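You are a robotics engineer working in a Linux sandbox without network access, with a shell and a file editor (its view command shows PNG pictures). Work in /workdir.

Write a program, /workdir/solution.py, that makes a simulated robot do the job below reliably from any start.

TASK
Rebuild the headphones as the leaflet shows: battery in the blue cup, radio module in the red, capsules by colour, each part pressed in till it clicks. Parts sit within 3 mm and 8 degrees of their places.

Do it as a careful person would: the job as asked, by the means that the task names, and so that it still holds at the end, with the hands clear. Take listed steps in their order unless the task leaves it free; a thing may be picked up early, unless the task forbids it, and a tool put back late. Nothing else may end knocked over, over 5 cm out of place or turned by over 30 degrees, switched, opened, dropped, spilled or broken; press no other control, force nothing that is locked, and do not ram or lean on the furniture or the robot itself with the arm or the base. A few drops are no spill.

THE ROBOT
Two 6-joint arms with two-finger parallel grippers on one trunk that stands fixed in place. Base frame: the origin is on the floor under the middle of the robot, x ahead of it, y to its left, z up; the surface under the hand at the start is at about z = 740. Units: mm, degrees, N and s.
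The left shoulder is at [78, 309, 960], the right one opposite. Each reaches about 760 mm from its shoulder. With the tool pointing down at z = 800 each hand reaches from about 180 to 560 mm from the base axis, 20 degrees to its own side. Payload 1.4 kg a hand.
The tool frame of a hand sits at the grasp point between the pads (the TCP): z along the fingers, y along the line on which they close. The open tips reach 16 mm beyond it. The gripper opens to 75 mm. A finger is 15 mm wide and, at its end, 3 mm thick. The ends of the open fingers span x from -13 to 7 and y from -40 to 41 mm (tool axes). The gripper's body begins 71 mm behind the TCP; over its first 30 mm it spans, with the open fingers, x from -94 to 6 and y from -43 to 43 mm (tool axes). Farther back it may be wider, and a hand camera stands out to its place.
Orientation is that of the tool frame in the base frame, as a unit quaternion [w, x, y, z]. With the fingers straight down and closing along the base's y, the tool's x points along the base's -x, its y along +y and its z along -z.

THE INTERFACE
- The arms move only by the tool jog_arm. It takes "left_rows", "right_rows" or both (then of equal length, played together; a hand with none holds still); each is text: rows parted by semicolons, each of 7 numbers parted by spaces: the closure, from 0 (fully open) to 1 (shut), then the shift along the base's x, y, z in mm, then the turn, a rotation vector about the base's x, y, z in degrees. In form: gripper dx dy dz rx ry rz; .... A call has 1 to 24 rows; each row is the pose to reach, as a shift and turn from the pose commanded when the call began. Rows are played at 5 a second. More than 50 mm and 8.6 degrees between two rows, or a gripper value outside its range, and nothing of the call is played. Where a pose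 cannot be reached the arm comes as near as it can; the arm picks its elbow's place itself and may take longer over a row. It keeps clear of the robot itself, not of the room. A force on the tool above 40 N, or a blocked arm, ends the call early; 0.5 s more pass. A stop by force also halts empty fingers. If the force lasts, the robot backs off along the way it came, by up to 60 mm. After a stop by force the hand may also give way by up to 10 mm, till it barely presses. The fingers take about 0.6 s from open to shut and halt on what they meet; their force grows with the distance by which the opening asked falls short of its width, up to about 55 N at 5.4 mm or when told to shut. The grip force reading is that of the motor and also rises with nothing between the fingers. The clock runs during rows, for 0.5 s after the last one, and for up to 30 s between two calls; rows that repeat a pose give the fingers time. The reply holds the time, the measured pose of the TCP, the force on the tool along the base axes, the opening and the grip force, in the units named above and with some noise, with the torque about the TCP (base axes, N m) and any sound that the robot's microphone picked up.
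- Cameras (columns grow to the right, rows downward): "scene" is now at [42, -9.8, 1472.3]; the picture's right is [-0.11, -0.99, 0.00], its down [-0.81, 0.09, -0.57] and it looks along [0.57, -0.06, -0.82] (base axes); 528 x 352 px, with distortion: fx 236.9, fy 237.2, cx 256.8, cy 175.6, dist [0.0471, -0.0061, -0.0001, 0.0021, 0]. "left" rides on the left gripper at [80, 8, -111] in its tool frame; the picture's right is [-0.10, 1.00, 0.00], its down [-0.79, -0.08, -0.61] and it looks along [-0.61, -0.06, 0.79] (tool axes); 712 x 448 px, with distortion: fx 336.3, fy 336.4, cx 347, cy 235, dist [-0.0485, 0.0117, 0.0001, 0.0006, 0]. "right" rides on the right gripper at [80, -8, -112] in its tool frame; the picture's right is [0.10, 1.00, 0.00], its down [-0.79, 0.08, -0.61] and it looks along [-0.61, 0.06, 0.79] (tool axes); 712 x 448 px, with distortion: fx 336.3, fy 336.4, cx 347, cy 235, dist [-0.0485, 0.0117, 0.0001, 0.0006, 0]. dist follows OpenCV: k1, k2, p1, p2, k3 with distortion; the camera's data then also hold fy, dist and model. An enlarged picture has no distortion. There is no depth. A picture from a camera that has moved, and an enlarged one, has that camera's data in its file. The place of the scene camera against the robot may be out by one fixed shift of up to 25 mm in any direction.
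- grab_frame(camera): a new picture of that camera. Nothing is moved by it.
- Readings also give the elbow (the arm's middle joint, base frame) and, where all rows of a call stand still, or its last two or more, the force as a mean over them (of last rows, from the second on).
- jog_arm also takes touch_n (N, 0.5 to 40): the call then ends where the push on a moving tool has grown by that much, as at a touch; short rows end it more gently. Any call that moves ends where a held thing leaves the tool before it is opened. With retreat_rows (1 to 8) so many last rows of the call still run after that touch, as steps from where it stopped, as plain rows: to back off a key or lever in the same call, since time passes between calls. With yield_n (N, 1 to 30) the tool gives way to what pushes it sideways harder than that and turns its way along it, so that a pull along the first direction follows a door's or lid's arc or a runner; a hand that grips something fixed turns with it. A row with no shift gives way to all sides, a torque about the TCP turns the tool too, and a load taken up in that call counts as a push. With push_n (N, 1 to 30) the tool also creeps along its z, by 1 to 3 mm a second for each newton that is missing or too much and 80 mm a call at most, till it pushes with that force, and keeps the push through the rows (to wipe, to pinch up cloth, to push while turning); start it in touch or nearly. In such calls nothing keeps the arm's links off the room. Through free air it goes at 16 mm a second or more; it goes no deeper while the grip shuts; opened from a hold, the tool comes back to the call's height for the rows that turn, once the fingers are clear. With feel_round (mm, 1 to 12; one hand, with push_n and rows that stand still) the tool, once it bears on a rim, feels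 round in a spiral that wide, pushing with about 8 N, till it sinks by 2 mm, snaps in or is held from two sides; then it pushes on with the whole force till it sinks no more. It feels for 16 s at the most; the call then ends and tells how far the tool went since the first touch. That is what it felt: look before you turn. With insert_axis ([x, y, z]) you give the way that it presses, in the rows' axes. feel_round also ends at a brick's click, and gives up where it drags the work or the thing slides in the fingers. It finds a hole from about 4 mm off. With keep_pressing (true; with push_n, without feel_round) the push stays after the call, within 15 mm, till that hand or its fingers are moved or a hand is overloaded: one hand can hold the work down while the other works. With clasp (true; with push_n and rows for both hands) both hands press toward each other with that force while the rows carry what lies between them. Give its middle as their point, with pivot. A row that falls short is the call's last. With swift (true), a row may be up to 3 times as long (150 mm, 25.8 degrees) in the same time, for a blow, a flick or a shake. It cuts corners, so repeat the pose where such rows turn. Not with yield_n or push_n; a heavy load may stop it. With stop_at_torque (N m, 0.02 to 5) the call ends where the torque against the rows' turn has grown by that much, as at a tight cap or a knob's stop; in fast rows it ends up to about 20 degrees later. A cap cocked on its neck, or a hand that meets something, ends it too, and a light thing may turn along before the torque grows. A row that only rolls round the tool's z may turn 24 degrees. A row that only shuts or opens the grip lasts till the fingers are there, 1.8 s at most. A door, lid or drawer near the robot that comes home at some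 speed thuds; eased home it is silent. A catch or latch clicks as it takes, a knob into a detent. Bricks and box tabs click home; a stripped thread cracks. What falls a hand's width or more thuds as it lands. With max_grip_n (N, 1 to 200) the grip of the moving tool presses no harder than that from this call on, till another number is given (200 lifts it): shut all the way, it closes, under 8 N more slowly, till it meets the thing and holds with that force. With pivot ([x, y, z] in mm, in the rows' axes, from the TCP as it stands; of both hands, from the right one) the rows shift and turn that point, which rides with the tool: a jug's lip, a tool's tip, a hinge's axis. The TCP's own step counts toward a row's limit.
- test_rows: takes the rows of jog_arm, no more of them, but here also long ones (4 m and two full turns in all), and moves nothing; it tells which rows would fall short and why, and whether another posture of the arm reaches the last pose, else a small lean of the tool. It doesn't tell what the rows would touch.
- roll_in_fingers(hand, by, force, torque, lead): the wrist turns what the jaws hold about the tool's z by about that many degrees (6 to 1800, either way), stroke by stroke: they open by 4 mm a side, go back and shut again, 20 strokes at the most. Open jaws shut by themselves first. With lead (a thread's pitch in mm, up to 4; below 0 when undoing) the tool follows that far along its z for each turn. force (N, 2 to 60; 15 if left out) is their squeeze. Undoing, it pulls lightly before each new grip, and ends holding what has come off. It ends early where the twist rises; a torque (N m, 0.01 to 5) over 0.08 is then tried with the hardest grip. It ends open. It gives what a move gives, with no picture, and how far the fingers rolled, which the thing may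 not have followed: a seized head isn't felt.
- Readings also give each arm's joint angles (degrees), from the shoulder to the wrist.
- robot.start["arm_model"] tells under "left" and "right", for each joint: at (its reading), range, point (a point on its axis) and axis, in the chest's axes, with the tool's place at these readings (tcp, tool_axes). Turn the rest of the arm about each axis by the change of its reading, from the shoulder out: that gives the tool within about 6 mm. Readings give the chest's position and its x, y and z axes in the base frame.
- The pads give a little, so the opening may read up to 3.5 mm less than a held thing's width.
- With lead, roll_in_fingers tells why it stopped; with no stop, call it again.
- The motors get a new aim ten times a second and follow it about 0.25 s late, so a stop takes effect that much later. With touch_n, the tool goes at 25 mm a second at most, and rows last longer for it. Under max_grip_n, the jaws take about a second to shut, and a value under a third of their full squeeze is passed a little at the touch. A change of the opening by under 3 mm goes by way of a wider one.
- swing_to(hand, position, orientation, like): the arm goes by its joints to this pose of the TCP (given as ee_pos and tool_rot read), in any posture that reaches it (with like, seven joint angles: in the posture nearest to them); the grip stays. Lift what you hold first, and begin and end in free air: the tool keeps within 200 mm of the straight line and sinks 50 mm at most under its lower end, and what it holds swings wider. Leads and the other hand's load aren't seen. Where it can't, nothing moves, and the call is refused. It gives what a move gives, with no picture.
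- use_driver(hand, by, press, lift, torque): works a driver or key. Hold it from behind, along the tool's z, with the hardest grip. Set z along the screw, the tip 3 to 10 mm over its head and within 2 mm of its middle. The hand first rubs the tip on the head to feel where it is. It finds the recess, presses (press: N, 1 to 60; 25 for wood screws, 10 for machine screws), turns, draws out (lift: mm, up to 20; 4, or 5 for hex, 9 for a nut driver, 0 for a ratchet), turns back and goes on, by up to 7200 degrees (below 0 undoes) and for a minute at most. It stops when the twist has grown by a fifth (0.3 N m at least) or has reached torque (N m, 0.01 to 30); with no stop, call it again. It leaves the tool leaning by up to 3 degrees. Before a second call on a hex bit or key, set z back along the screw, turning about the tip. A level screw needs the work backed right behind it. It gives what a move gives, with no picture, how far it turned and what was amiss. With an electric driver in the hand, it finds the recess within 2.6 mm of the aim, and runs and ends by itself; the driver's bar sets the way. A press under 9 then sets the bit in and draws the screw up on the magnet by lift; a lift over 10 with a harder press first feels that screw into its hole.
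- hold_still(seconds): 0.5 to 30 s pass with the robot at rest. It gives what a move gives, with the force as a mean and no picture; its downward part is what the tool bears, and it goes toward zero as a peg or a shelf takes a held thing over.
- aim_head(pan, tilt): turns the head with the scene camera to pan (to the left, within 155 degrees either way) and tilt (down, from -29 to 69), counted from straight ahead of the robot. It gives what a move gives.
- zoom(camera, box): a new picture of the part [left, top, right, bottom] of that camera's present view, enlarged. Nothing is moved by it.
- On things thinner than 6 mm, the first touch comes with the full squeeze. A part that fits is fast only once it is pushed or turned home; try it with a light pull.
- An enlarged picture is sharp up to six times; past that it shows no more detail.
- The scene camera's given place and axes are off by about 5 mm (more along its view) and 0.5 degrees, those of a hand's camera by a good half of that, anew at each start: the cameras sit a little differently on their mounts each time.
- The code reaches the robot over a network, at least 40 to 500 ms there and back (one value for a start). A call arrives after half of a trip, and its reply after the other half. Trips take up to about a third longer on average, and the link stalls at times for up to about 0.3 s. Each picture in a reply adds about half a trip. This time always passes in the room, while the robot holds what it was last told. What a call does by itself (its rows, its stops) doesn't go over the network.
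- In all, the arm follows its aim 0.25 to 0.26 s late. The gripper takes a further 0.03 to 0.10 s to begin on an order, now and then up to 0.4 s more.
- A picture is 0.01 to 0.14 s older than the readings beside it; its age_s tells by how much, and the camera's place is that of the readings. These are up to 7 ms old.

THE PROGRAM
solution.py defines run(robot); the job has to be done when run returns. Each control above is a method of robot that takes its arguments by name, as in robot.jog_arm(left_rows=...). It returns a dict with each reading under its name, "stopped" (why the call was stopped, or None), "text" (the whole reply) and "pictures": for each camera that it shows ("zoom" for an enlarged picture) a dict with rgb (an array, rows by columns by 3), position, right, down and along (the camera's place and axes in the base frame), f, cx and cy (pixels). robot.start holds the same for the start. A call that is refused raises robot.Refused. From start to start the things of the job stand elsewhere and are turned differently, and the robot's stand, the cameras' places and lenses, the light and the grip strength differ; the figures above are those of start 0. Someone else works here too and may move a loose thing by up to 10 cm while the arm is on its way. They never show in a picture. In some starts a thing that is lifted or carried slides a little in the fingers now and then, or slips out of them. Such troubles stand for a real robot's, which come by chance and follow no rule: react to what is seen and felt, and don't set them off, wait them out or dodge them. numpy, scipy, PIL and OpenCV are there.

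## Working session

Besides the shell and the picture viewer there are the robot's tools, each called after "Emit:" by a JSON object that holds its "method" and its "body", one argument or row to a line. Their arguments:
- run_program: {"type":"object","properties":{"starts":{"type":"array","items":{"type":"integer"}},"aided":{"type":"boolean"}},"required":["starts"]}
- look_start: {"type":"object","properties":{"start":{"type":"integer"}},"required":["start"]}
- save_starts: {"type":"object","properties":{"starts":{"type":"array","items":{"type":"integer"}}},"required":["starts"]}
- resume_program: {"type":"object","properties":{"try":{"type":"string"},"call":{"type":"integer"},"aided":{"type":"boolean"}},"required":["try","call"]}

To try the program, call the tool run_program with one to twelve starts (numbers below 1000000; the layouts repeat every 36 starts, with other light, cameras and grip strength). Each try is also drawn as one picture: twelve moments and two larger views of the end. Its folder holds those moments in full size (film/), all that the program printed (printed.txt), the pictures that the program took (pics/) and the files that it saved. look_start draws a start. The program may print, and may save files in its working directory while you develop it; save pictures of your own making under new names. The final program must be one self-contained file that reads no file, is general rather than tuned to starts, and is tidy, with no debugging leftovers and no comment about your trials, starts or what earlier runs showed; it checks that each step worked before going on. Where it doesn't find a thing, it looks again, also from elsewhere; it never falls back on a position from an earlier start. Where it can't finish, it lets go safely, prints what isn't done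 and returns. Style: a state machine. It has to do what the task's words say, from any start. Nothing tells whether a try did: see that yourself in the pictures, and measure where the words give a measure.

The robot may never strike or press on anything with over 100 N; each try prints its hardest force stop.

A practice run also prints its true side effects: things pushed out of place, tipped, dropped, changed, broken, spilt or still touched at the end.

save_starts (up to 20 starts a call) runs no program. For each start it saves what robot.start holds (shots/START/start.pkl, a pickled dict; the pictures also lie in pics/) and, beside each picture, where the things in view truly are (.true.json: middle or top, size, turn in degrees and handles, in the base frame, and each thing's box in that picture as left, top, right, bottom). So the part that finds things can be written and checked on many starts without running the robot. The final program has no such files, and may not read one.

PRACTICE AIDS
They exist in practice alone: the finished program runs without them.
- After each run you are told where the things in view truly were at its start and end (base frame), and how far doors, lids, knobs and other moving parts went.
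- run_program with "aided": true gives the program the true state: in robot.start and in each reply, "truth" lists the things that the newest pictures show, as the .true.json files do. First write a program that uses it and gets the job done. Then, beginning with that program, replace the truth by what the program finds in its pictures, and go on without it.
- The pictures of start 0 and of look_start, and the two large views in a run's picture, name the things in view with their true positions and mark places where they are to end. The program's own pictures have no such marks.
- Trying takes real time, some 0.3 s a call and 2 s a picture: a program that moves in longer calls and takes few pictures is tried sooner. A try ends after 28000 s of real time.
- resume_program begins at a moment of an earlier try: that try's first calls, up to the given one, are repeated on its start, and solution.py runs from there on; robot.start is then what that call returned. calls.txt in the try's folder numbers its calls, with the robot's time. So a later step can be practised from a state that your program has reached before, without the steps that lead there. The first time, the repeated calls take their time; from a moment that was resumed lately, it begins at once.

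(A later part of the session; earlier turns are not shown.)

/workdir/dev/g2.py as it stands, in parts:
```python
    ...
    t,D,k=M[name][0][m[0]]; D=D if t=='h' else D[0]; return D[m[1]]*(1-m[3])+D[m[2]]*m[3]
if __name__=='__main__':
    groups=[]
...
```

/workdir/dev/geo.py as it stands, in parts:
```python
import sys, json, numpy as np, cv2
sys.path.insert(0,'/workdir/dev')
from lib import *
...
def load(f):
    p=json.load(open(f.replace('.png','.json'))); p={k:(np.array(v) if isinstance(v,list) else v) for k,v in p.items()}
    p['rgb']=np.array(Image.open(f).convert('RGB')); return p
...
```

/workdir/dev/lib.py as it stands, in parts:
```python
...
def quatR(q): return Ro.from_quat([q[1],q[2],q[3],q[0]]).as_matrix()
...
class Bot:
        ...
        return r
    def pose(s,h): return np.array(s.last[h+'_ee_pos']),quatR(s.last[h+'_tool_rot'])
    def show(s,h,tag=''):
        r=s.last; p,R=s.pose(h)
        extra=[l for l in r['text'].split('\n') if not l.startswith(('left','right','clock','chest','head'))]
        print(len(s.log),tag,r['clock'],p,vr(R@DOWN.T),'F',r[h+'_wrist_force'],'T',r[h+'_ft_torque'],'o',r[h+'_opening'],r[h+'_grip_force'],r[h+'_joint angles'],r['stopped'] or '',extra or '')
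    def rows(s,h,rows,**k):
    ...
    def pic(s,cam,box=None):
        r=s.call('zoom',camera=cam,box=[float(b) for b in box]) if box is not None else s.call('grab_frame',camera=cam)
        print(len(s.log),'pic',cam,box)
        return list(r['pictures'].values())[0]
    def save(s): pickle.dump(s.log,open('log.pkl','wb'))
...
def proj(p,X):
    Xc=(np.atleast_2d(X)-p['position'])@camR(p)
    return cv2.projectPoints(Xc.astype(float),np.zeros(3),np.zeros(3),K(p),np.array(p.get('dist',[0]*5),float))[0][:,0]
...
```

View /workdir/a.png

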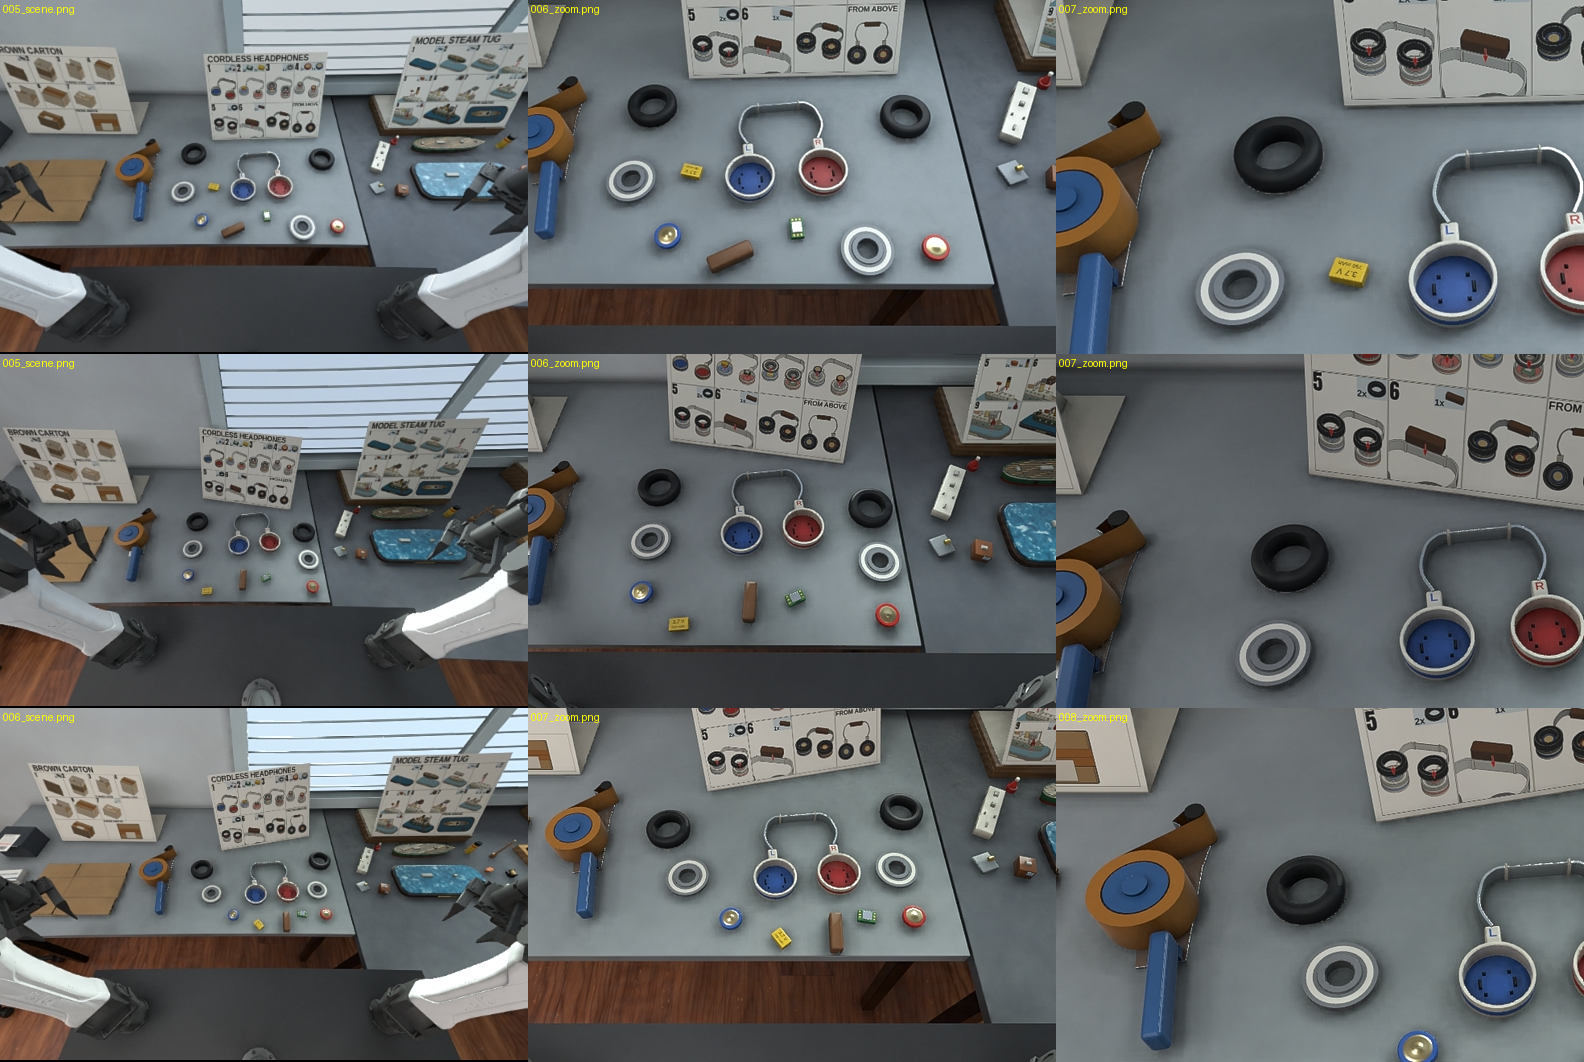

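```bash
cd /workdir; sed -i 's/        print(len(s.log),.pic.,cam,box)/        pass/' dev/lib.py; mkdir -p src; cat > src/a_head.py <<'EOF'
"""Rebuilds the cordless headphones in the order of the leaflet.

Units are mm, degrees and N. Poses are 4 x 4 matrices. The pose of a thing has its origin in the
middle of its foot; that of the frame lies between the cups, x towards the red cup and y towards
the band.
"""
from dataclasses import dataclass, field

import cv2
import numpy as np
from scipy.spatial.transform import Rotation

TABLE = 740.0


# ---------------------------------------------------------------------------- poses

def pose(shift=(0, 0, 0), turn=(0, 0, 0)):
    """The pose with this position and rotation vector."""
    matrix = np.eye(4)
    matrix[:3, :3] = cv2.Rodrigues(np.radians(np.asarray(turn, float)))[0]
    matrix[:3, 3] = shift
    return matrix


def flat(x, y, yaw=0.0, z=TABLE):
    return pose((x, y, z), (0, 0, yaw))


def twist(matrix):
    """Position and rotation vector of a pose."""
    turn = Rotation.from_matrix(matrix[:3, :3]).as_rotvec(degrees=True)
    return np.concatenate([matrix[:3, 3], turn])


def inverse(matrix):
    result = np.eye(4)
    result[:3, :3] = matrix[:3, :3].T
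    result[:3, 3] = -matrix[:3, 3] @ matrix[:3, :3]
    return result


def apply(matrix, points):
    return np.asarray(points, float) @ matrix[:3, :3].T + matrix[:3, 3]


def nudged(matrix, step):
    """The pose shifted, and turned about its own origin, along the outer axes."""
    result = pose(turn=step[3:]) @ matrix
    result[:3, 3] = matrix[:3, 3] + step[:3]
    return result


def gap(start, end):
    """The step for which nudged(start, step) is end."""
    step = twist(end @ inverse(start))
    step[:3] = end[:3, 3] - start[:3, 3]
    return step


def yaw_of(matrix):
    return np.degrees(np.arctan2(matrix[1, 0], matrix[0, 0]))


def tilt_of(matrix):
    return np.degrees(np.arccos(np.clip(matrix[2, 2], -1, 1)))


def wrapped(angle, period=360.0):
    return (angle + period / 2) % period - period / 2


def norm(vectors):
    return np.linalg.norm(vectors, axis=-1)


def unit(vectors):
    return vectors / np.maximum(norm(vectors), 1e-9)[..., None]

EOF
cat > src/b_shapes.py <<'EOF'

# ---------------------------------------------------------------------------- shapes

@dataclass
class Shape:
    """What a camera can see of a thing.

    edges: (points, tangents, outward directions, colour on the inner side)
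    bodies: (corners of a convex body, its colour), seen by their outline
    tubes: (x, y, inner radius, outer radius, bottom, top), which hide what lies behind them
    """
    edges: list = field(default_factory=list)
    bodies: list = field(default_factory=list)
    tubes: list = field(default_factory=list)

    def __add__(self, other):
        return Shape(self.edges + other.edges, self.bodies + other.bodies, self.tubes + other.tubes)

    def moved(self, x, y, z):
        shift = np.array([x, y, z], float)
        return Shape([(points + shift, *rest) for points, *rest in self.edges],
                     [(corners + shift, colour) for corners, colour in self.bodies],
                     [(a + x, b + y, inner, outer, low + z, high + z)
                      for a, b, inner, outer, low, high in self.tubes])

    def hidden(self, points, eye):
        """Which of the points a tube hides from the eye."""
        result = np.zeros(len(points), bool)
        slope = (eye[:2] - points[:, :2]) / np.maximum(eye[2] - points[:, 2:], 1.0)
        for x, y, inner, outer, low, high in self.tubes:
            first, last = np.maximum(low - points[:, 2], 0.4), high - points[:, 2]
            foot = points[:, :2] - (x, y)
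            nearest = -(foot * slope).sum(1) / np.maximum((slope ** 2).sum(1), 1e-9)
            radii = [norm(foot + slope * rise[:, None])
                     for rise in (np.clip(nearest, first, np.maximum(first, last)), first, last)]
            result |= (last > first) & (radii[0] < outer) & (np.maximum(*radii[1:]) > inner)
        return result

    def seen_from(self, eye):
        """Points, tangents, outward directions and colours of the edges that the eye sees."""
        pieces = self.edges + [(*outline(corners, eye), colour) for corners, colour in self.bodies]
        points, tangents, outward = (np.vstack([piece[i] for piece in pieces]) for i in range(3))
        colours = np.concatenate([[piece[3]] * len(piece[0]) for piece in pieces])
        shown = ~self.hidden(points, eye)
        return points[shown], tangents[shown], outward[shown], colours[shown]


def outline(corners, eye, count=72):
    """Evenly spread points on the outline of a convex body, with their directions."""
    ahead = unit(corners.mean(0) - eye)
    across = np.linalg.svd(ahead[None])[2][1:]
    rays = corners - eye
    drawn = 1000 * rays @ across.T / (rays @ ahead)[:, None]
    hull = cv2.convexHull(drawn.astype(np.float32), returnPoints=False)[:, 0]
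    following = np.roll(hull, -1)
    lengths = norm(drawn[following] - drawn[hull])
    ends = np.cumsum(lengths)
    along = (np.arange(count) + 0.5) / count * ends[-1]
    side = np.searchsorted(ends, along)
    stretch = corners[following[side]] - corners[hull[side]]
    points = corners[following[side]] - stretch * ((ends[side] - along) / lengths[side])[:, None]
    return points, unit(stretch), unit(points - corners.mean(0))


def circle(radius, z, colour, count=56, outward=None):
    angles = (np.arange(count) + 0.5) * 2 * np.pi / count
    radial = np.column_stack([np.cos(angles), np.sin(angles), np.zeros(count)])
    across = radial if outward is None else np.tile(np.array(outward, float), (count, 1))
    return radial * radius + (0, 0, z), np.cross((0, 0, 1), radial), across, colour


def line(start, end, outward, colour, count=6):
    start, end = np.array(start, float), np.array(end, float)
    points = start + (np.arange(count)[:, None] + 0.5) / count * (end - start)
    return points, np.tile(unit(end - start), (count, 1)), np.tile(np.array(outward, float), (count, 1)), colour


def lathe(*profile):
    """Corners of a round body, from (radius, height) pairs."""
    return np.vstack([circle(radius, z, None, 48)[0] for radius, z in profile])


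def block(length, width, height, rounding):
    """Corners of a box with rounded edges."""
    steps = np.radians([0, 30, 60, 90])
    ball = np.array([(np.cos(e) * np.cos(a), np.cos(e) * np.sin(a), np.sin(e)) for e in steps for a in steps])
    corner = np.array([length, width, height]) / 2 - rounding + rounding * ball
    signs = [(a, b, c) for a in (1, -1) for b in (1, -1) for c in (1, -1)]
    return np.vstack([corner * sign for sign in signs]) + (0, 0, height / 2)


CUP_X = {"blue": -63.0, "red": 63.0}
CUP_RIM, CUP_FLOOR = 26.0, 4.0


def cup_shape(colour):
    return Shape([circle(42.1, CUP_RIM, "light"), circle(37.85, CUP_RIM, "dark"), circle(37.3, CUP_FLOOR, colour)],
                 tubes=[(0, 0, 37.9, 42.0, 0, CUP_RIM)])

EOF
cat > src/c_vision.py <<'EOF'

# ---------------------------------------------------------------------------- pictures

COLOURS = {
    "red": lambda r, g, b: np.minimum(r - g, r + b - 2 * g),
    "blue": lambda r, g, b: b - g,
    "yellow": lambda r, g, b: np.minimum(r, g) - b - np.maximum(r - g, 0) / 2,
    "green": lambda r, g, b: g - np.maximum(r, b),
    "brown": lambda r, g, b: r - b,
}
CONTRAST = 0.2


class View:
    """One picture, as maps that tell how much of each colour its pixels have."""

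    def __init__(self, picture, balance):
        self.rgb = picture["rgb"].astype(np.float32) * np.float32(balance)
        self.size = np.array(self.rgb.shape[1::-1])
        self.focal = np.array([picture["f"], picture.get("fy", picture["f"])])
        self.centre = np.array([picture["cx"], picture["cy"]])
        self.dist = np.array(picture.get("dist", np.zeros(5)), float)
        self.maps = {}

    def project(self, points):
        xy = points[..., :2] / np.maximum(points[..., 2:], 1.0)
        k1, k2, p1, p2, k3 = self.dist
        square = np.minimum((xy ** 2).sum(-1, keepdims=True), 3.0)
        skew = 2 * (xy @ (p2, p1))[..., None]
        radial = 1 + square * (k1 + square * (k2 + square * k3))
        return (xy * (radial + skew) + square * (p2, p1)) * self.focal + self.centre

    def contains(self, pixels, margin=4):
        return ((pixels >= margin) & (pixels <= self.size - 1 - margin)).all(-1)

    def map(self, colour):
        """'light', 'dark', one of COLOURS, or 'not' and one of these."""
        if colour not in self.maps:
            r, g, b = cv2.split(cv2.GaussianBlur(self.rgb, (0, 0), 0.7))
            total = r + g + b + 30
            if colour == "dark" or colour.startswith("not "):
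                self.maps[colour] = -self.map("light" if colour == "dark" else colour[4:])
            elif colour == "light":
                self.maps[colour] = np.sqrt(total) / 10
            else:
                self.maps[colour] = np.clip(3 * COLOURS[colour](r, g, b) / total, 0, 0.9)
        return self.maps[colour]

    def sample(self, colours, pixels):
        """For each row of pixels, the values in the map of that row's colour."""
        values = np.zeros(pixels.shape[:-1], np.float32)
        for colour in set(colours):
            rows = colours == colour
            values[rows] = cv2.remap(self.map(colour), pixels[rows].astype(np.float32), None,
                                     cv2.INTER_LINEAR, borderMode=cv2.BORDER_REPLICATE)
        return values


@dataclass
class Fit:
    """A thing's pose in the camera, what the picture says of it, and the share of edges found."""
    pose: np.ndarray
    information: np.ndarray
    pull: np.ndarray
    share: float
    count: int


class Shot:
    """The pictures that one camera took from one place, from the widest to the most enlarged."""

    def __init__(self, camera, views, covers=()):
        self.camera = camera
        self.views = views
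        self.covers = list(covers)

    def covered(self, points):
        """Which points (in the camera's frame) lie behind one of the convex covers."""
        result = np.zeros(len(points), bool)
        xy = points[:, :2] / np.maximum(points[:, 2:], 1.0)
        for corners in self.covers:
            hull = cv2.convexHull((corners[:, :2] / np.maximum(corners[:, 2:], 1.0)).astype(np.float32))[:, 0]
            sides = unit(np.roll(hull, -1, 0) - hull)
            depth = ((xy[:, None] - hull) * np.column_stack([-sides[:, 1], sides[:, 0]])).sum(-1)
            result |= depth.min(1) > -0.012
        return result

    def edges(self, shape, placed):
        """Yields, for each view, the edge points that it shows best.

        With them come their pixels, outward normals, colours, and pixels per mm.
        """
        points, tangents, outward, colours = shape.seen_from(inverse(placed)[:3, 3])
        seen = apply(placed, points)
        left = (seen[:, 2] > 30) & ~self.covered(seen)
        for view in reversed(self.views):
            pixels = view.project(seen)
            own = left & view.contains(pixels)
            left &= ~own
            if own.any():
                along, out = (view.project(apply(placed, points[own] + 0.1 * step[own])) - pixels[own]
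                              for step in (tangents, outward))
                normals = unit(along[:, ::-1] * (1, -1))
                normals *= np.sign((normals * out).sum(1))[:, None]
                yield view, points[own], pixels[own], normals, colours[own], view.focal[0] / seen[own, 2]

    def slide(self, shape, placed, reach):
        """The best score of the shape, moved by up to reach in its own plane, and its pose there."""
        steps = np.arange(-reach, reach + 0.1, 1.5)
        shifts = np.stack(np.meshgrid(steps, steps, [0.0]), -1).reshape(-1, 3)
        score, count = np.zeros(len(shifts)), 0
        for view, points, pixels, normals, colours, scale in self.edges(shape, placed):
            per_mm = np.stack([view.project(apply(placed, points + axis)) - pixels for axis in np.eye(3)], 1)
            moved = pixels[:, None] + shifts @ per_mm
            side = (normals * np.maximum(1.6 * scale, 1.2)[:, None])[:, None]
            contrast = view.sample(colours, moved - side) - view.sample(colours, moved + side)
            score += np.tanh(contrast / CONTRAST).sum(0)
            count += len(points)
        best = np.argmax(score - 0.002 * count * norm(shifts))
        return score[best] / (count + 20), placed @ pose(shifts[best])

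    def measure(self, shape, placed, reach):
        """Looks for each edge within reach: its offset, the offset's gradient, noise and strength."""
        found = []
        for view, points, pixels, normals, colours, scale in self.edges(shape, placed):
            span = max(reach * np.median(scale), 2.0)
            steps = np.arange(-span - 1.5, span + 1.6, 0.5)
            profile = view.sample(colours, pixels[:, None] + steps[:, None] * normals[:, None])
            drop, steps = profile[:, :-6] - profile[:, 6:], steps[3:-3]
            peak = np.argmax(np.tanh(drop / (2 * CONTRAST)) * np.exp(-0.5 * (steps / span) ** 2), 1)
            rows = np.arange(len(peak))
            for _ in range(4):
                peak = np.clip(peak, 1, len(steps) - 2)
                peak += np.argmax([drop[rows, peak + k] for k in (-1, 0, 1)], 0) - 1
            inside = (peak > 0) & (peak < len(steps) - 1)
            peak = np.clip(peak, 1, len(steps) - 2)
            before, top, after = (drop[rows, peak + k] for k in (-1, 0, 1))
            offset = steps[peak] + np.clip(0.25 * (before - after) / np.minimum(before - 2 * top + after, -1e-6), -0.5, 0.5)
            gradient = np.column_stack([
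                ((view.project(apply(placed @ small, points)) - pixels) * normals).sum(1) / 0.01 for small in SMALL_STEPS])
            noise = np.hypot(0.1, 0.25 / scale)
            found.append((offset / scale, gradient / scale[:, None], noise, top * inside / CONTRAST))
        return [np.concatenate(column) for column in zip(*found)]

    def fit(self, shape, start, prior, spread):
        """Draws the shape onto its edges. spread is the covariance of the prior pose, in its own axes."""
        placed, belief = start, np.linalg.inv(spread)
        for reach in (2.5, 2.0, 1.5, 1.0, 0.7, 0.6):
            measured = self.measure(shape, placed, reach)
            if not measured:
                return Fit(prior, np.zeros((6, 6)), np.zeros(6), 0.0, 0)
            offset, gradient, noise, strength = measured
            trust = np.clip(2 * strength - 0.3, 0, 1) / (4 * noise ** 2)
            off_prior, step = twist(inverse(prior) @ placed), np.zeros(6)
            for _ in range(4):
                rest = offset - gradient @ step
                weight = trust / (1 + (rest / np.hypot(noise, 0.3 * reach)) ** 2) ** 2
                information = gradient.T @ (gradient * weight[:, None])
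                step = np.linalg.solve(information + belief, gradient.T @ (weight * offset) - belief @ off_prior)
            placed = placed @ pose(step[:3], step[3:])
        rest = offset - gradient @ step
        good = (abs(rest) < 0.2 + 2 * noise) & (strength > 0.25)
        return Fit(placed, information, gradient.T @ (weight * rest), good.mean(), int(good.sum()))

    def spots(self, mark, middle, reach):
        """Places on the table within reach of middle where a ring-shaped mark shows, best first."""
        colour, height, inner, outer = mark
        steps = np.arange(-reach - 60, reach + 60.1, 2.0)
        grid = np.stack(np.meshgrid(middle[0] + steps, middle[1] + steps, [TABLE + height]), -1)[:, :, 0]
        seen = apply(inverse(self.camera), grid)
        plan, shown = np.zeros(grid.shape[:2], np.float32), np.zeros(grid.shape[:2], bool)
        for view in self.views:
            pixels = view.project(seen).astype(np.float32)
            own = view.contains(pixels, 1) & (seen[..., 2] > 30)
            plan[own] = cv2.remap(view.map(colour), pixels, None, cv2.INTER_LINEAR)[own]
            shown |= own
        if not shown.any():
            return []
        plan[~shown] = np.median(plan[shown])
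        radius = 2.0 * np.hypot(*np.mgrid[-30:31, -30:31])
        zones = [(radius >= inner) & (radius <= outer), (radius > outer + 3) & (radius < outer + 12)]
        if inner > 0:
            zones.append((radius < inner - 2) & (radius > inner - 11))
        means = [cv2.filter2D(plan, -1, zone.astype(np.float32) / zone.sum()) for zone in zones]
        score = means[0] - np.max(means[1:], 0)
        peaks = (score >= cv2.dilate(score, np.ones((9, 9)))) & (score > 0.03) & shown
        peaks &= norm(grid[..., :2] - middle[:2]) <= reach
        return grid[peaks][np.argsort(-score[peaks])][:, :2]


SMALL_STEPS = [pose(step[:3], step[3:]) for step in 0.01 * np.eye(6)]


def camera_pose(picture):
    """Where the readings put the camera of this picture."""
    matrix = np.eye(4)
    axes = np.column_stack([picture[name] for name in ("right", "down", "along")])
    matrix[:3, :3] = Rotation.from_matrix(axes).as_matrix()
    matrix[:3, 3] = picture["position"]
    return matrix


def white_balance(rgb):
    """Gains that make the table, the commonest grey of a picture, a middle grey."""
    pixels = rgb[::4, ::4].reshape(-1, 3).astype(float)
    level = pixels.mean(1)
    grey = (level > 55) & (level < 215) & (np.ptp(pixels, axis=1) < 0.35 * level)
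    return 125 / np.median(pixels[grey] if grey.sum() > 100 else pixels + 1, axis=0)

EOF
cat > dev/e1.py <<'EOF'
import sys,pickle,glob; sys.path.insert(0,'/workdir/dev')
exec(''.join(open(f).read() for f in sorted(glob.glob('/workdir/src/[abc]_*.py'))))
import lib
from PIL import Image
FR=cup_shape('blue').moved(-63,0,0)+cup_shape('red').moved(63,0,0)
def fingers(w):
    out=[]
    for s in(1,-1):
        lv=[[(x,s*(w/2+t),z) for x in xs for t in(0,th)] for z,xs,th in((16,(-7,7),3),(-15,(-30,8),8),(-71,(-75,8),36))]
        out+=[np.array(lv[0]+lv[1],float),np.array(lv[1]+lv[2],float)]
    out.append(np.array([(x,y,z) for x in(-94,-5) for y in(-60,60) for z in(-68,-80)],float))
    return out
def toolpose(r,h):
    T=np.eye(4); T[:3,:3]=lib.quatR(r[h+'_tool_rot']); T[:3,3]=r[h+'_ee_pos']; return T
def overlay(shot,shape,T,im=None,col=(0,255,0),vi=-1):
    v=shot.views[vi]
    if im is None: im=np.clip(v.rgb,0,255).astype(np.uint8).copy()
    for view,P,px,n,c,s in Shot(shot.camera,[v],shot.covers).edges(shape,T):
        for u in px: cv2.circle(im,tuple(np.round(u).astype(int)),1,col,-1)
    return im
if __name__=='__main__':
  import time
  for st in(0,5,7):
    log=pickle.load(open(f'/workdir/runs/010_start{st}/log.pkl','rb')); aims,start=pickle.load(open(f'/workdir/runs/010_start{st}/aims.pkl','rb'))
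    F=[t for t in start['truth'] if 'frame' in t['name']][0]; W=flat(*F['centre'][:2],F['yaw'])@pose((0,-56,0))
    out=[]; ims=[]; t0=time.time()
    for n,h,p,R in aims:
        pic=log[n-1][2]['pictures'][h]; rd=log[n-2][2]; mount=inverse(toolpose(start,h))@camera_pose(start['pictures'][h])
        cam=camera_pose(pic); shot=Shot(cam,[View(pic,white_balance(pic['rgb']))],[apply(inverse(mount),c) for c in fingers(75)])
        c=[]
        for col in('blue','red'):
            for xy in shot.spots((col,4,0,30),apply(W,(CUP_X[col],0,0)),50)[:1]:
                for yaw in np.arange(-8,9,2)+F['yaw']:
                    for dz in(-8,0,8,16):
                        T=inverse(cam)@flat(*xy,yaw)@pose((-CUP_X[col],0,0)); T[:3,3]*=1-dz/(cam[2,3]-740)
                        c.append(shot.slide(FR,T,6))
        c.sort(key=lambda a:-a[0]); sp=np.diag(np.array([30,30,20,4,4,5.])**2)
        fs=[]
        for s,T in c[:4]:
            f=shot.fit(FR,T,inverse(cam)@W,sp); f=shot.fit(FR,shot.slide(FR,f.pose,3)[1],inverse(cam)@W,sp); fs.append(f)
        if not fs: continue
        f=max(fs,key=lambda f:f.count)
        out.append(dict(h=h,cam=cam,mount=mount,true=W@inverse(f.pose),info=f.information,share=f.share,count=f.count,q=rd[h+'_joint angles'],aim=(p,R),read=toolpose(rd,h),F=rd[h+'_wrist_force'],W=W))
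        if len(out)%22==1: ims.append(overlay(shot,FR,f.pose))
    print(st,time.time()-t0,np.round([o['share'] for o in out],2))
    pickle.dump(out,open(f'/workdir/dev/e1_{st}.pkl','wb'))
  Image.fromarray(np.vstack([np.hstack(ims[i:i+2]) for i in(0,2,4)])).save('/workdir/a.png')
EOF
cd dev; OMP_NUM_THREADS=1 python3 e1.py
```

```text
0 25.915398359298706 [0.88 0.87 0.87 0.86 0.98 0.98 0.96 0.97 0.97 0.95 0.99 0.94 0.94 0.95 0.97 0.95 0.82 0.78 0.77 0.77 0.94 0.95 0.92 0.92 0.86 0.85 0.87 0.83 0.92 0.94 0.93 0.9  0.97 0.96 0.98
 0.98 0.91 0.93 0.94 0.92 0.94 0.98 0.94 0.93 0.32 0.3  0.23 0.38 0.95 0.94 0.96 0.94 0.89 0.88 0.29 0.82 0.97 0.96 0.95 0.95 0.91 0.91 0.93 0.93 0.97 0.98 0.98 0.99 0.98 0.97
 0.97 0.99 0.98 0.98 0.98 0.96 0.92 0.94 0.94 0.95 0.89 0.89 0.89 0.89 0.39 0.29 0.4  0.98 0.94 0.92 0.93 0.92 0.97 0.98 0.98 0.97 0.9  0.89 0.9  0.87 1.   0.99 1.   0.99 0.99
 0.99 0.99 0.98 1.   0.98 0.99 0.99 1.   0.99 0.99 0.97 0.97 0.96 0.99 0.97 0.85 0.82 0.85 0.85 0.93 0.94 0.94 0.93]
5 25.585448503494263 [0.83 0.87 0.87 0.82 0.92 0.95 0.91 0.96 0.84 0.83 0.85 0.83 0.85 0.86 0.87 0.84 0.78 0.81 0.82 0.52 0.98 0.94 0.95 0.94 0.96 0.96 0.95 0.9  0.94 0.95 0.94 0.93 0.92 0.92 0.91
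 0.92 0.95 0.95 0.96 0.93 0.95 0.92 0.95 0.95 0.82 0.82 0.83 0.78 0.87 0.84 0.3  0.88 0.96 0.94 0.95 0.96 0.97 0.98 0.98 0.96 0.93 0.92 0.89 0.91 0.93 0.95 0.96 0.95 0.97 0.99
 0.99 0.98 0.96 0.96 0.95 0.97 0.96 0.96 0.95 0.93 0.93 0.92 0.93 0.91 0.95 0.93 0.95 0.95 0.94 0.92 0.92 0.91 0.99 0.98 0.98 1.   0.91 0.87 0.89 0.88 0.96 0.97 0.95 0.96 0.96
 0.98 0.97 0.95 0.99 0.99 0.99 0.97 0.96 0.97 0.96 0.97 0.98 1.   0.98 1.   0.61 0.59 0.61 0.57 0.96 0.96 0.95 0.96]
7 26.663683652877808 [0.48 0.48 0.49 0.48 0.97 0.97 0.97 0.97 0.85 0.9  0.86 0.84 0.54 0.86 0.88 0.43 0.83 0.34 0.8  0.34 0.96 0.96 0.95 0.9  0.92 0.9  0.9  0.85 0.94 0.96 0.97 0.94 0.95 0.95 0.98
 0.97 0.92 0.93 0.9  0.92 0.99 0.94 0.92 0.96 0.84 0.81 0.85 0.9  0.95 0.93 0.97 0.94 0.98 0.99 0.98 0.97 0.98 0.98 0.98 0.98 0.95 0.96 0.95 0.96 0.94 0.95 0.94 0.93 0.98 0.97
 0.98 0.99 0.82 0.84 0.77 0.77 0.89 0.92 0.91 0.91 0.89 0.93 0.92 0.95 0.94 0.97 0.96 0.93 0.96 0.96 0.97 0.98 0.98 0.98 0.96 0.97 0.99 0.98 0.99 0.99 0.97 0.99 0.98 0.99 0.85
 0.9  0.86 0.87 1.   0.99 0.98 0.97 0.95 0.92 0.94 0.92 0.94 0.93 0.92 0.95 0.96 0.94 0.96 0.93 0.98 0.98 0.97 0.99]
```

```bash
cd /workdir; ls -la . src dev; cat src/a_head.py; cat src/b_shapes.py
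```

```text
.:
total 3656
drwxr-xr-x  8 agent agent    4096 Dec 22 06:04 .
drwxr-xr-x 22 root  root     4096 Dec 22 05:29 ..
-rw-r--r--  1 agent agent 2349250 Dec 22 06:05 a.png
-rw-r--r--  1 agent agent 1353374 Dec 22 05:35 b.png
drwxr-xr-x  3 agent agent    4096 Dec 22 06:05 dev
drwxr-xr-x  2 agent agent    4096 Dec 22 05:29 pics
drwxr-xr-x 12 agent agent    4096 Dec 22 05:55 runs
drwxr-xr-x 26 agent agent    4096 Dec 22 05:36 shots
-rw-r--r--  1 agent agent    1299 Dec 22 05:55 solution.py
drwxr-xr-x  2 agent agent    4096 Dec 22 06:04 src
drwxr-xr-x  3 agent agent    4096 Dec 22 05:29 start0

dev:
total 44048
drwxr-xr-x 3 agent agent     4096 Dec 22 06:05 .
drwxr-xr-x 8 agent agent     4096 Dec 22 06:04 ..
drwxr-xr-x 2 agent agent     4096 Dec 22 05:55 __pycache__
-rw-r--r-- 1 agent agent     2815 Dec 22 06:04 e1.py
-rw-r--r-- 1 agent agent   154168 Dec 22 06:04 e1_0.pkl
-rw-r--r-- 1 agent agent   154165 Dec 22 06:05 e1_5.pkl
-rw-r--r-- 1 agent agent   154165 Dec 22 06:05 e1_7.pkl
-rw-r--r-- 1 agent agent      663 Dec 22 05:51 g1.pkl
-rw-r--r-- 1 agent agent     1280 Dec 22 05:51 g1.py
-rw-r--r-- 1 agent agent 44573315 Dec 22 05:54 g2.pkl
-rw-r--r-- 1 agent agent     9714 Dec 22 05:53 g2.py
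-rw-r--r-- 1 agent agent      594 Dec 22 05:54 g3.py
-rw-r--r-- 1 agent agent     4296 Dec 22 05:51 geo.py
-rw-r--r-- 1 agent agent     4992 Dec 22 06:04 lib.py
-rw-r--r-- 1 agent agent      649 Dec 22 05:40 mont.py

src:
total 32
drwxr-xr-x 2 agent agent  4096 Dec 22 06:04 .
drwxr-xr-x 8 agent agent  4096 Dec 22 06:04 ..
-rw-r--r-- 1 agent agent  2064 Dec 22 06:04 a_head.py
-rw-r--r-- 1 agent agent  4743 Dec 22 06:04 b_shapes.py
-rw-r--r-- 1 agent agent 10484 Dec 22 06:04 c_vision.py
"""Rebuilds the cordless headphones in the order of the leaflet.

Units are mm, degrees and N. Poses are 4 x 4 matrices. The pose of a thing has its origin in the
middle of its foot; that of the frame lies between the cups, x towards the red cup and y towards
the band.
"""
from dataclasses import dataclass, field

import cv2
import numpy as np
from scipy.spatial.transform import Rotation

TABLE = 740.0


# ---------------------------------------------------------------------------- poses

def pose(shift=(0, 0, 0), turn=(0, 0, 0)):
    """The pose with this position and rotation vector."""
    matrix = np.eye(4)
    matrix[:3, :3] = cv2.Rodrigues(np.radians(np.asarray(turn, float)))[0]
    matrix[:3, 3] = shift
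    return matrix


def flat(x, y, yaw=0.0, z=TABLE):
    return pose((x, y, z), (0, 0, yaw))


def twist(matrix):
    """Position and rotation vector of a pose."""
    turn = Rotation.from_matrix(matrix[:3, :3]).as_rotvec(degrees=True)
    return np.concatenate([matrix[:3, 3], turn])


def inverse(matrix):
    result = np.eye(4)
    result[:3, :3] = matrix[:3, :3].T
    result[:3, 3] = -matrix[:3, 3] @ matrix[:3, :3]
    return result


def apply(matrix, points):
    return np.asarray(points, float) @ matrix[:3, :3].T + matrix[:3, 3]


def nudged(matrix, step):
    """The pose shifted, and turned about its own origin, along the outer axes."""
    result = pose(turn=step[3:]) @ matrix
    result[:3, 3] = matrix[:3, 3] + step[:3]
    return result


def gap(start, end):
    """The step for which nudged(start, step) is end."""
    step = twist(end @ inverse(start))
    step[:3] = end[:3, 3] - start[:3, 3]
    return step


def yaw_of(matrix):
    return np.degrees(np.arctan2(matrix[1, 0], matrix[0, 0]))


def tilt_of(matrix):
    return np.degrees(np.arccos(np.clip(matrix[2, 2], -1, 1)))


def wrapped(angle, period=360.0):
    return (angle + period / 2) % period - period / 2


def norm(vectors):
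    return np.linalg.norm(vectors, axis=-1)


def unit(vectors):
    return vectors / np.maximum(norm(vectors), 1e-9)[..., None]


# ---------------------------------------------------------------------------- shapes

@dataclass
class Shape:
    """What a camera can see of a thing.

    edges: (points, tangents, outward directions, colour on the inner side)
    bodies: (corners of a convex body, its colour), seen by their outline
    tubes: (x, y, inner radius, outer radius, bottom, top), which hide what lies behind them
    """
    edges: list = field(default_factory=list)
    bodies: list = field(default_factory=list)
    tubes: list = field(default_factory=list)

    def __add__(self, other):
        return Shape(self.edges + other.edges, self.bodies + other.bodies, self.tubes + other.tubes)

    def moved(self, x, y, z):
        shift = np.array([x, y, z], float)
        return Shape([(points + shift, *rest) for points, *rest in self.edges],
                     [(corners + shift, colour) for corners, colour in self.bodies],
                     [(a + x, b + y, inner, outer, low + z, high + z)
                      for a, b, inner, outer, low, high in self.tubes])

    def hidden(self, points, eye):
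        """Which of the points a tube hides from the eye."""
        result = np.zeros(len(points), bool)
        slope = (eye[:2] - points[:, :2]) / np.maximum(eye[2] - points[:, 2:], 1.0)
        for x, y, inner, outer, low, high in self.tubes:
            first, last = np.maximum(low - points[:, 2], 0.4), high - points[:, 2]
            foot = points[:, :2] - (x, y)
            nearest = -(foot * slope).sum(1) / np.maximum((slope ** 2).sum(1), 1e-9)
            radii = [norm(foot + slope * rise[:, None])
                     for rise in (np.clip(nearest, first, np.maximum(first, last)), first, last)]
            result |= (last > first) & (radii[0] < outer) & (np.maximum(*radii[1:]) > inner)
        return result

    def seen_from(self, eye):
        """Points, tangents, outward directions and colours of the edges that the eye sees."""
        pieces = self.edges + [(*outline(corners, eye), colour) for corners, colour in self.bodies]
        points, tangents, outward = (np.vstack([piece[i] for piece in pieces]) for i in range(3))
        colours = np.concatenate([[piece[3]] * len(piece[0]) for piece in pieces])
        shown = ~self.hidden(points, eye)
        return points[shown], tangents[shown], outward[shown], colours[shown]


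def outline(corners, eye, count=72):
    """Evenly spread points on the outline of a convex body, with their directions."""
    ahead = unit(corners.mean(0) - eye)
    across = np.linalg.svd(ahead[None])[2][1:]
    rays = corners - eye
    drawn = 1000 * rays @ across.T / (rays @ ahead)[:, None]
    hull = cv2.convexHull(drawn.astype(np.float32), returnPoints=False)[:, 0]
    following = np.roll(hull, -1)
    lengths = norm(drawn[following] - drawn[hull])
    ends = np.cumsum(lengths)
    along = (np.arange(count) + 0.5) / count * ends[-1]
    side = np.searchsorted(ends, along)
    stretch = corners[following[side]] - corners[hull[side]]
    points = corners[following[side]] - stretch * ((ends[side] - along) / lengths[side])[:, None]
    return points, unit(stretch), unit(points - corners.mean(0))


def circle(radius, z, colour, count=56, outward=None):
    angles = (np.arange(count) + 0.5) * 2 * np.pi / count
    radial = np.column_stack([np.cos(angles), np.sin(angles), np.zeros(count)])
    across = radial if outward is None else np.tile(np.array(outward, float), (count, 1))
    return radial * radius + (0, 0, z), np.cross((0, 0, 1), radial), across, colour


def line(start, end, outward, colour, count=6):
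    start, end = np.array(start, float), np.array(end, float)
    points = start + (np.arange(count)[:, None] + 0.5) / count * (end - start)
    return points, np.tile(unit(end - start), (count, 1)), np.tile(np.array(outward, float), (count, 1)), colour


def lathe(*profile):
    """Corners of a round body, from (radius, height) pairs."""
    return np.vstack([circle(radius, z, None, 48)[0] for radius, z in profile])


def block(length, width, height, rounding):
    """Corners of a box with rounded edges."""
    steps = np.radians([0, 30, 60, 90])
    ball = np.array([(np.cos(e) * np.cos(a), np.cos(e) * np.sin(a), np.sin(e)) for e in steps for a in steps])
    corner = np.array([length, width, height]) / 2 - rounding + rounding * ball
    signs = [(a, b, c) for a in (1, -1) for b in (1, -1) for c in (1, -1)]
    return np.vstack([corner * sign for sign in signs]) + (0, 0, height / 2)


CUP_X = {"blue": -63.0, "red": 63.0}
CUP_RIM, CUP_FLOOR = 26.0, 4.0


def cup_shape(colour):
    return Shape([circle(42.1, CUP_RIM, "light"), circle(37.85, CUP_RIM, "dark"), circle(37.3, CUP_FLOOR, colour)],
                 tubes=[(0, 0, 37.9, 42.0, 0, CUP_RIM)])
```

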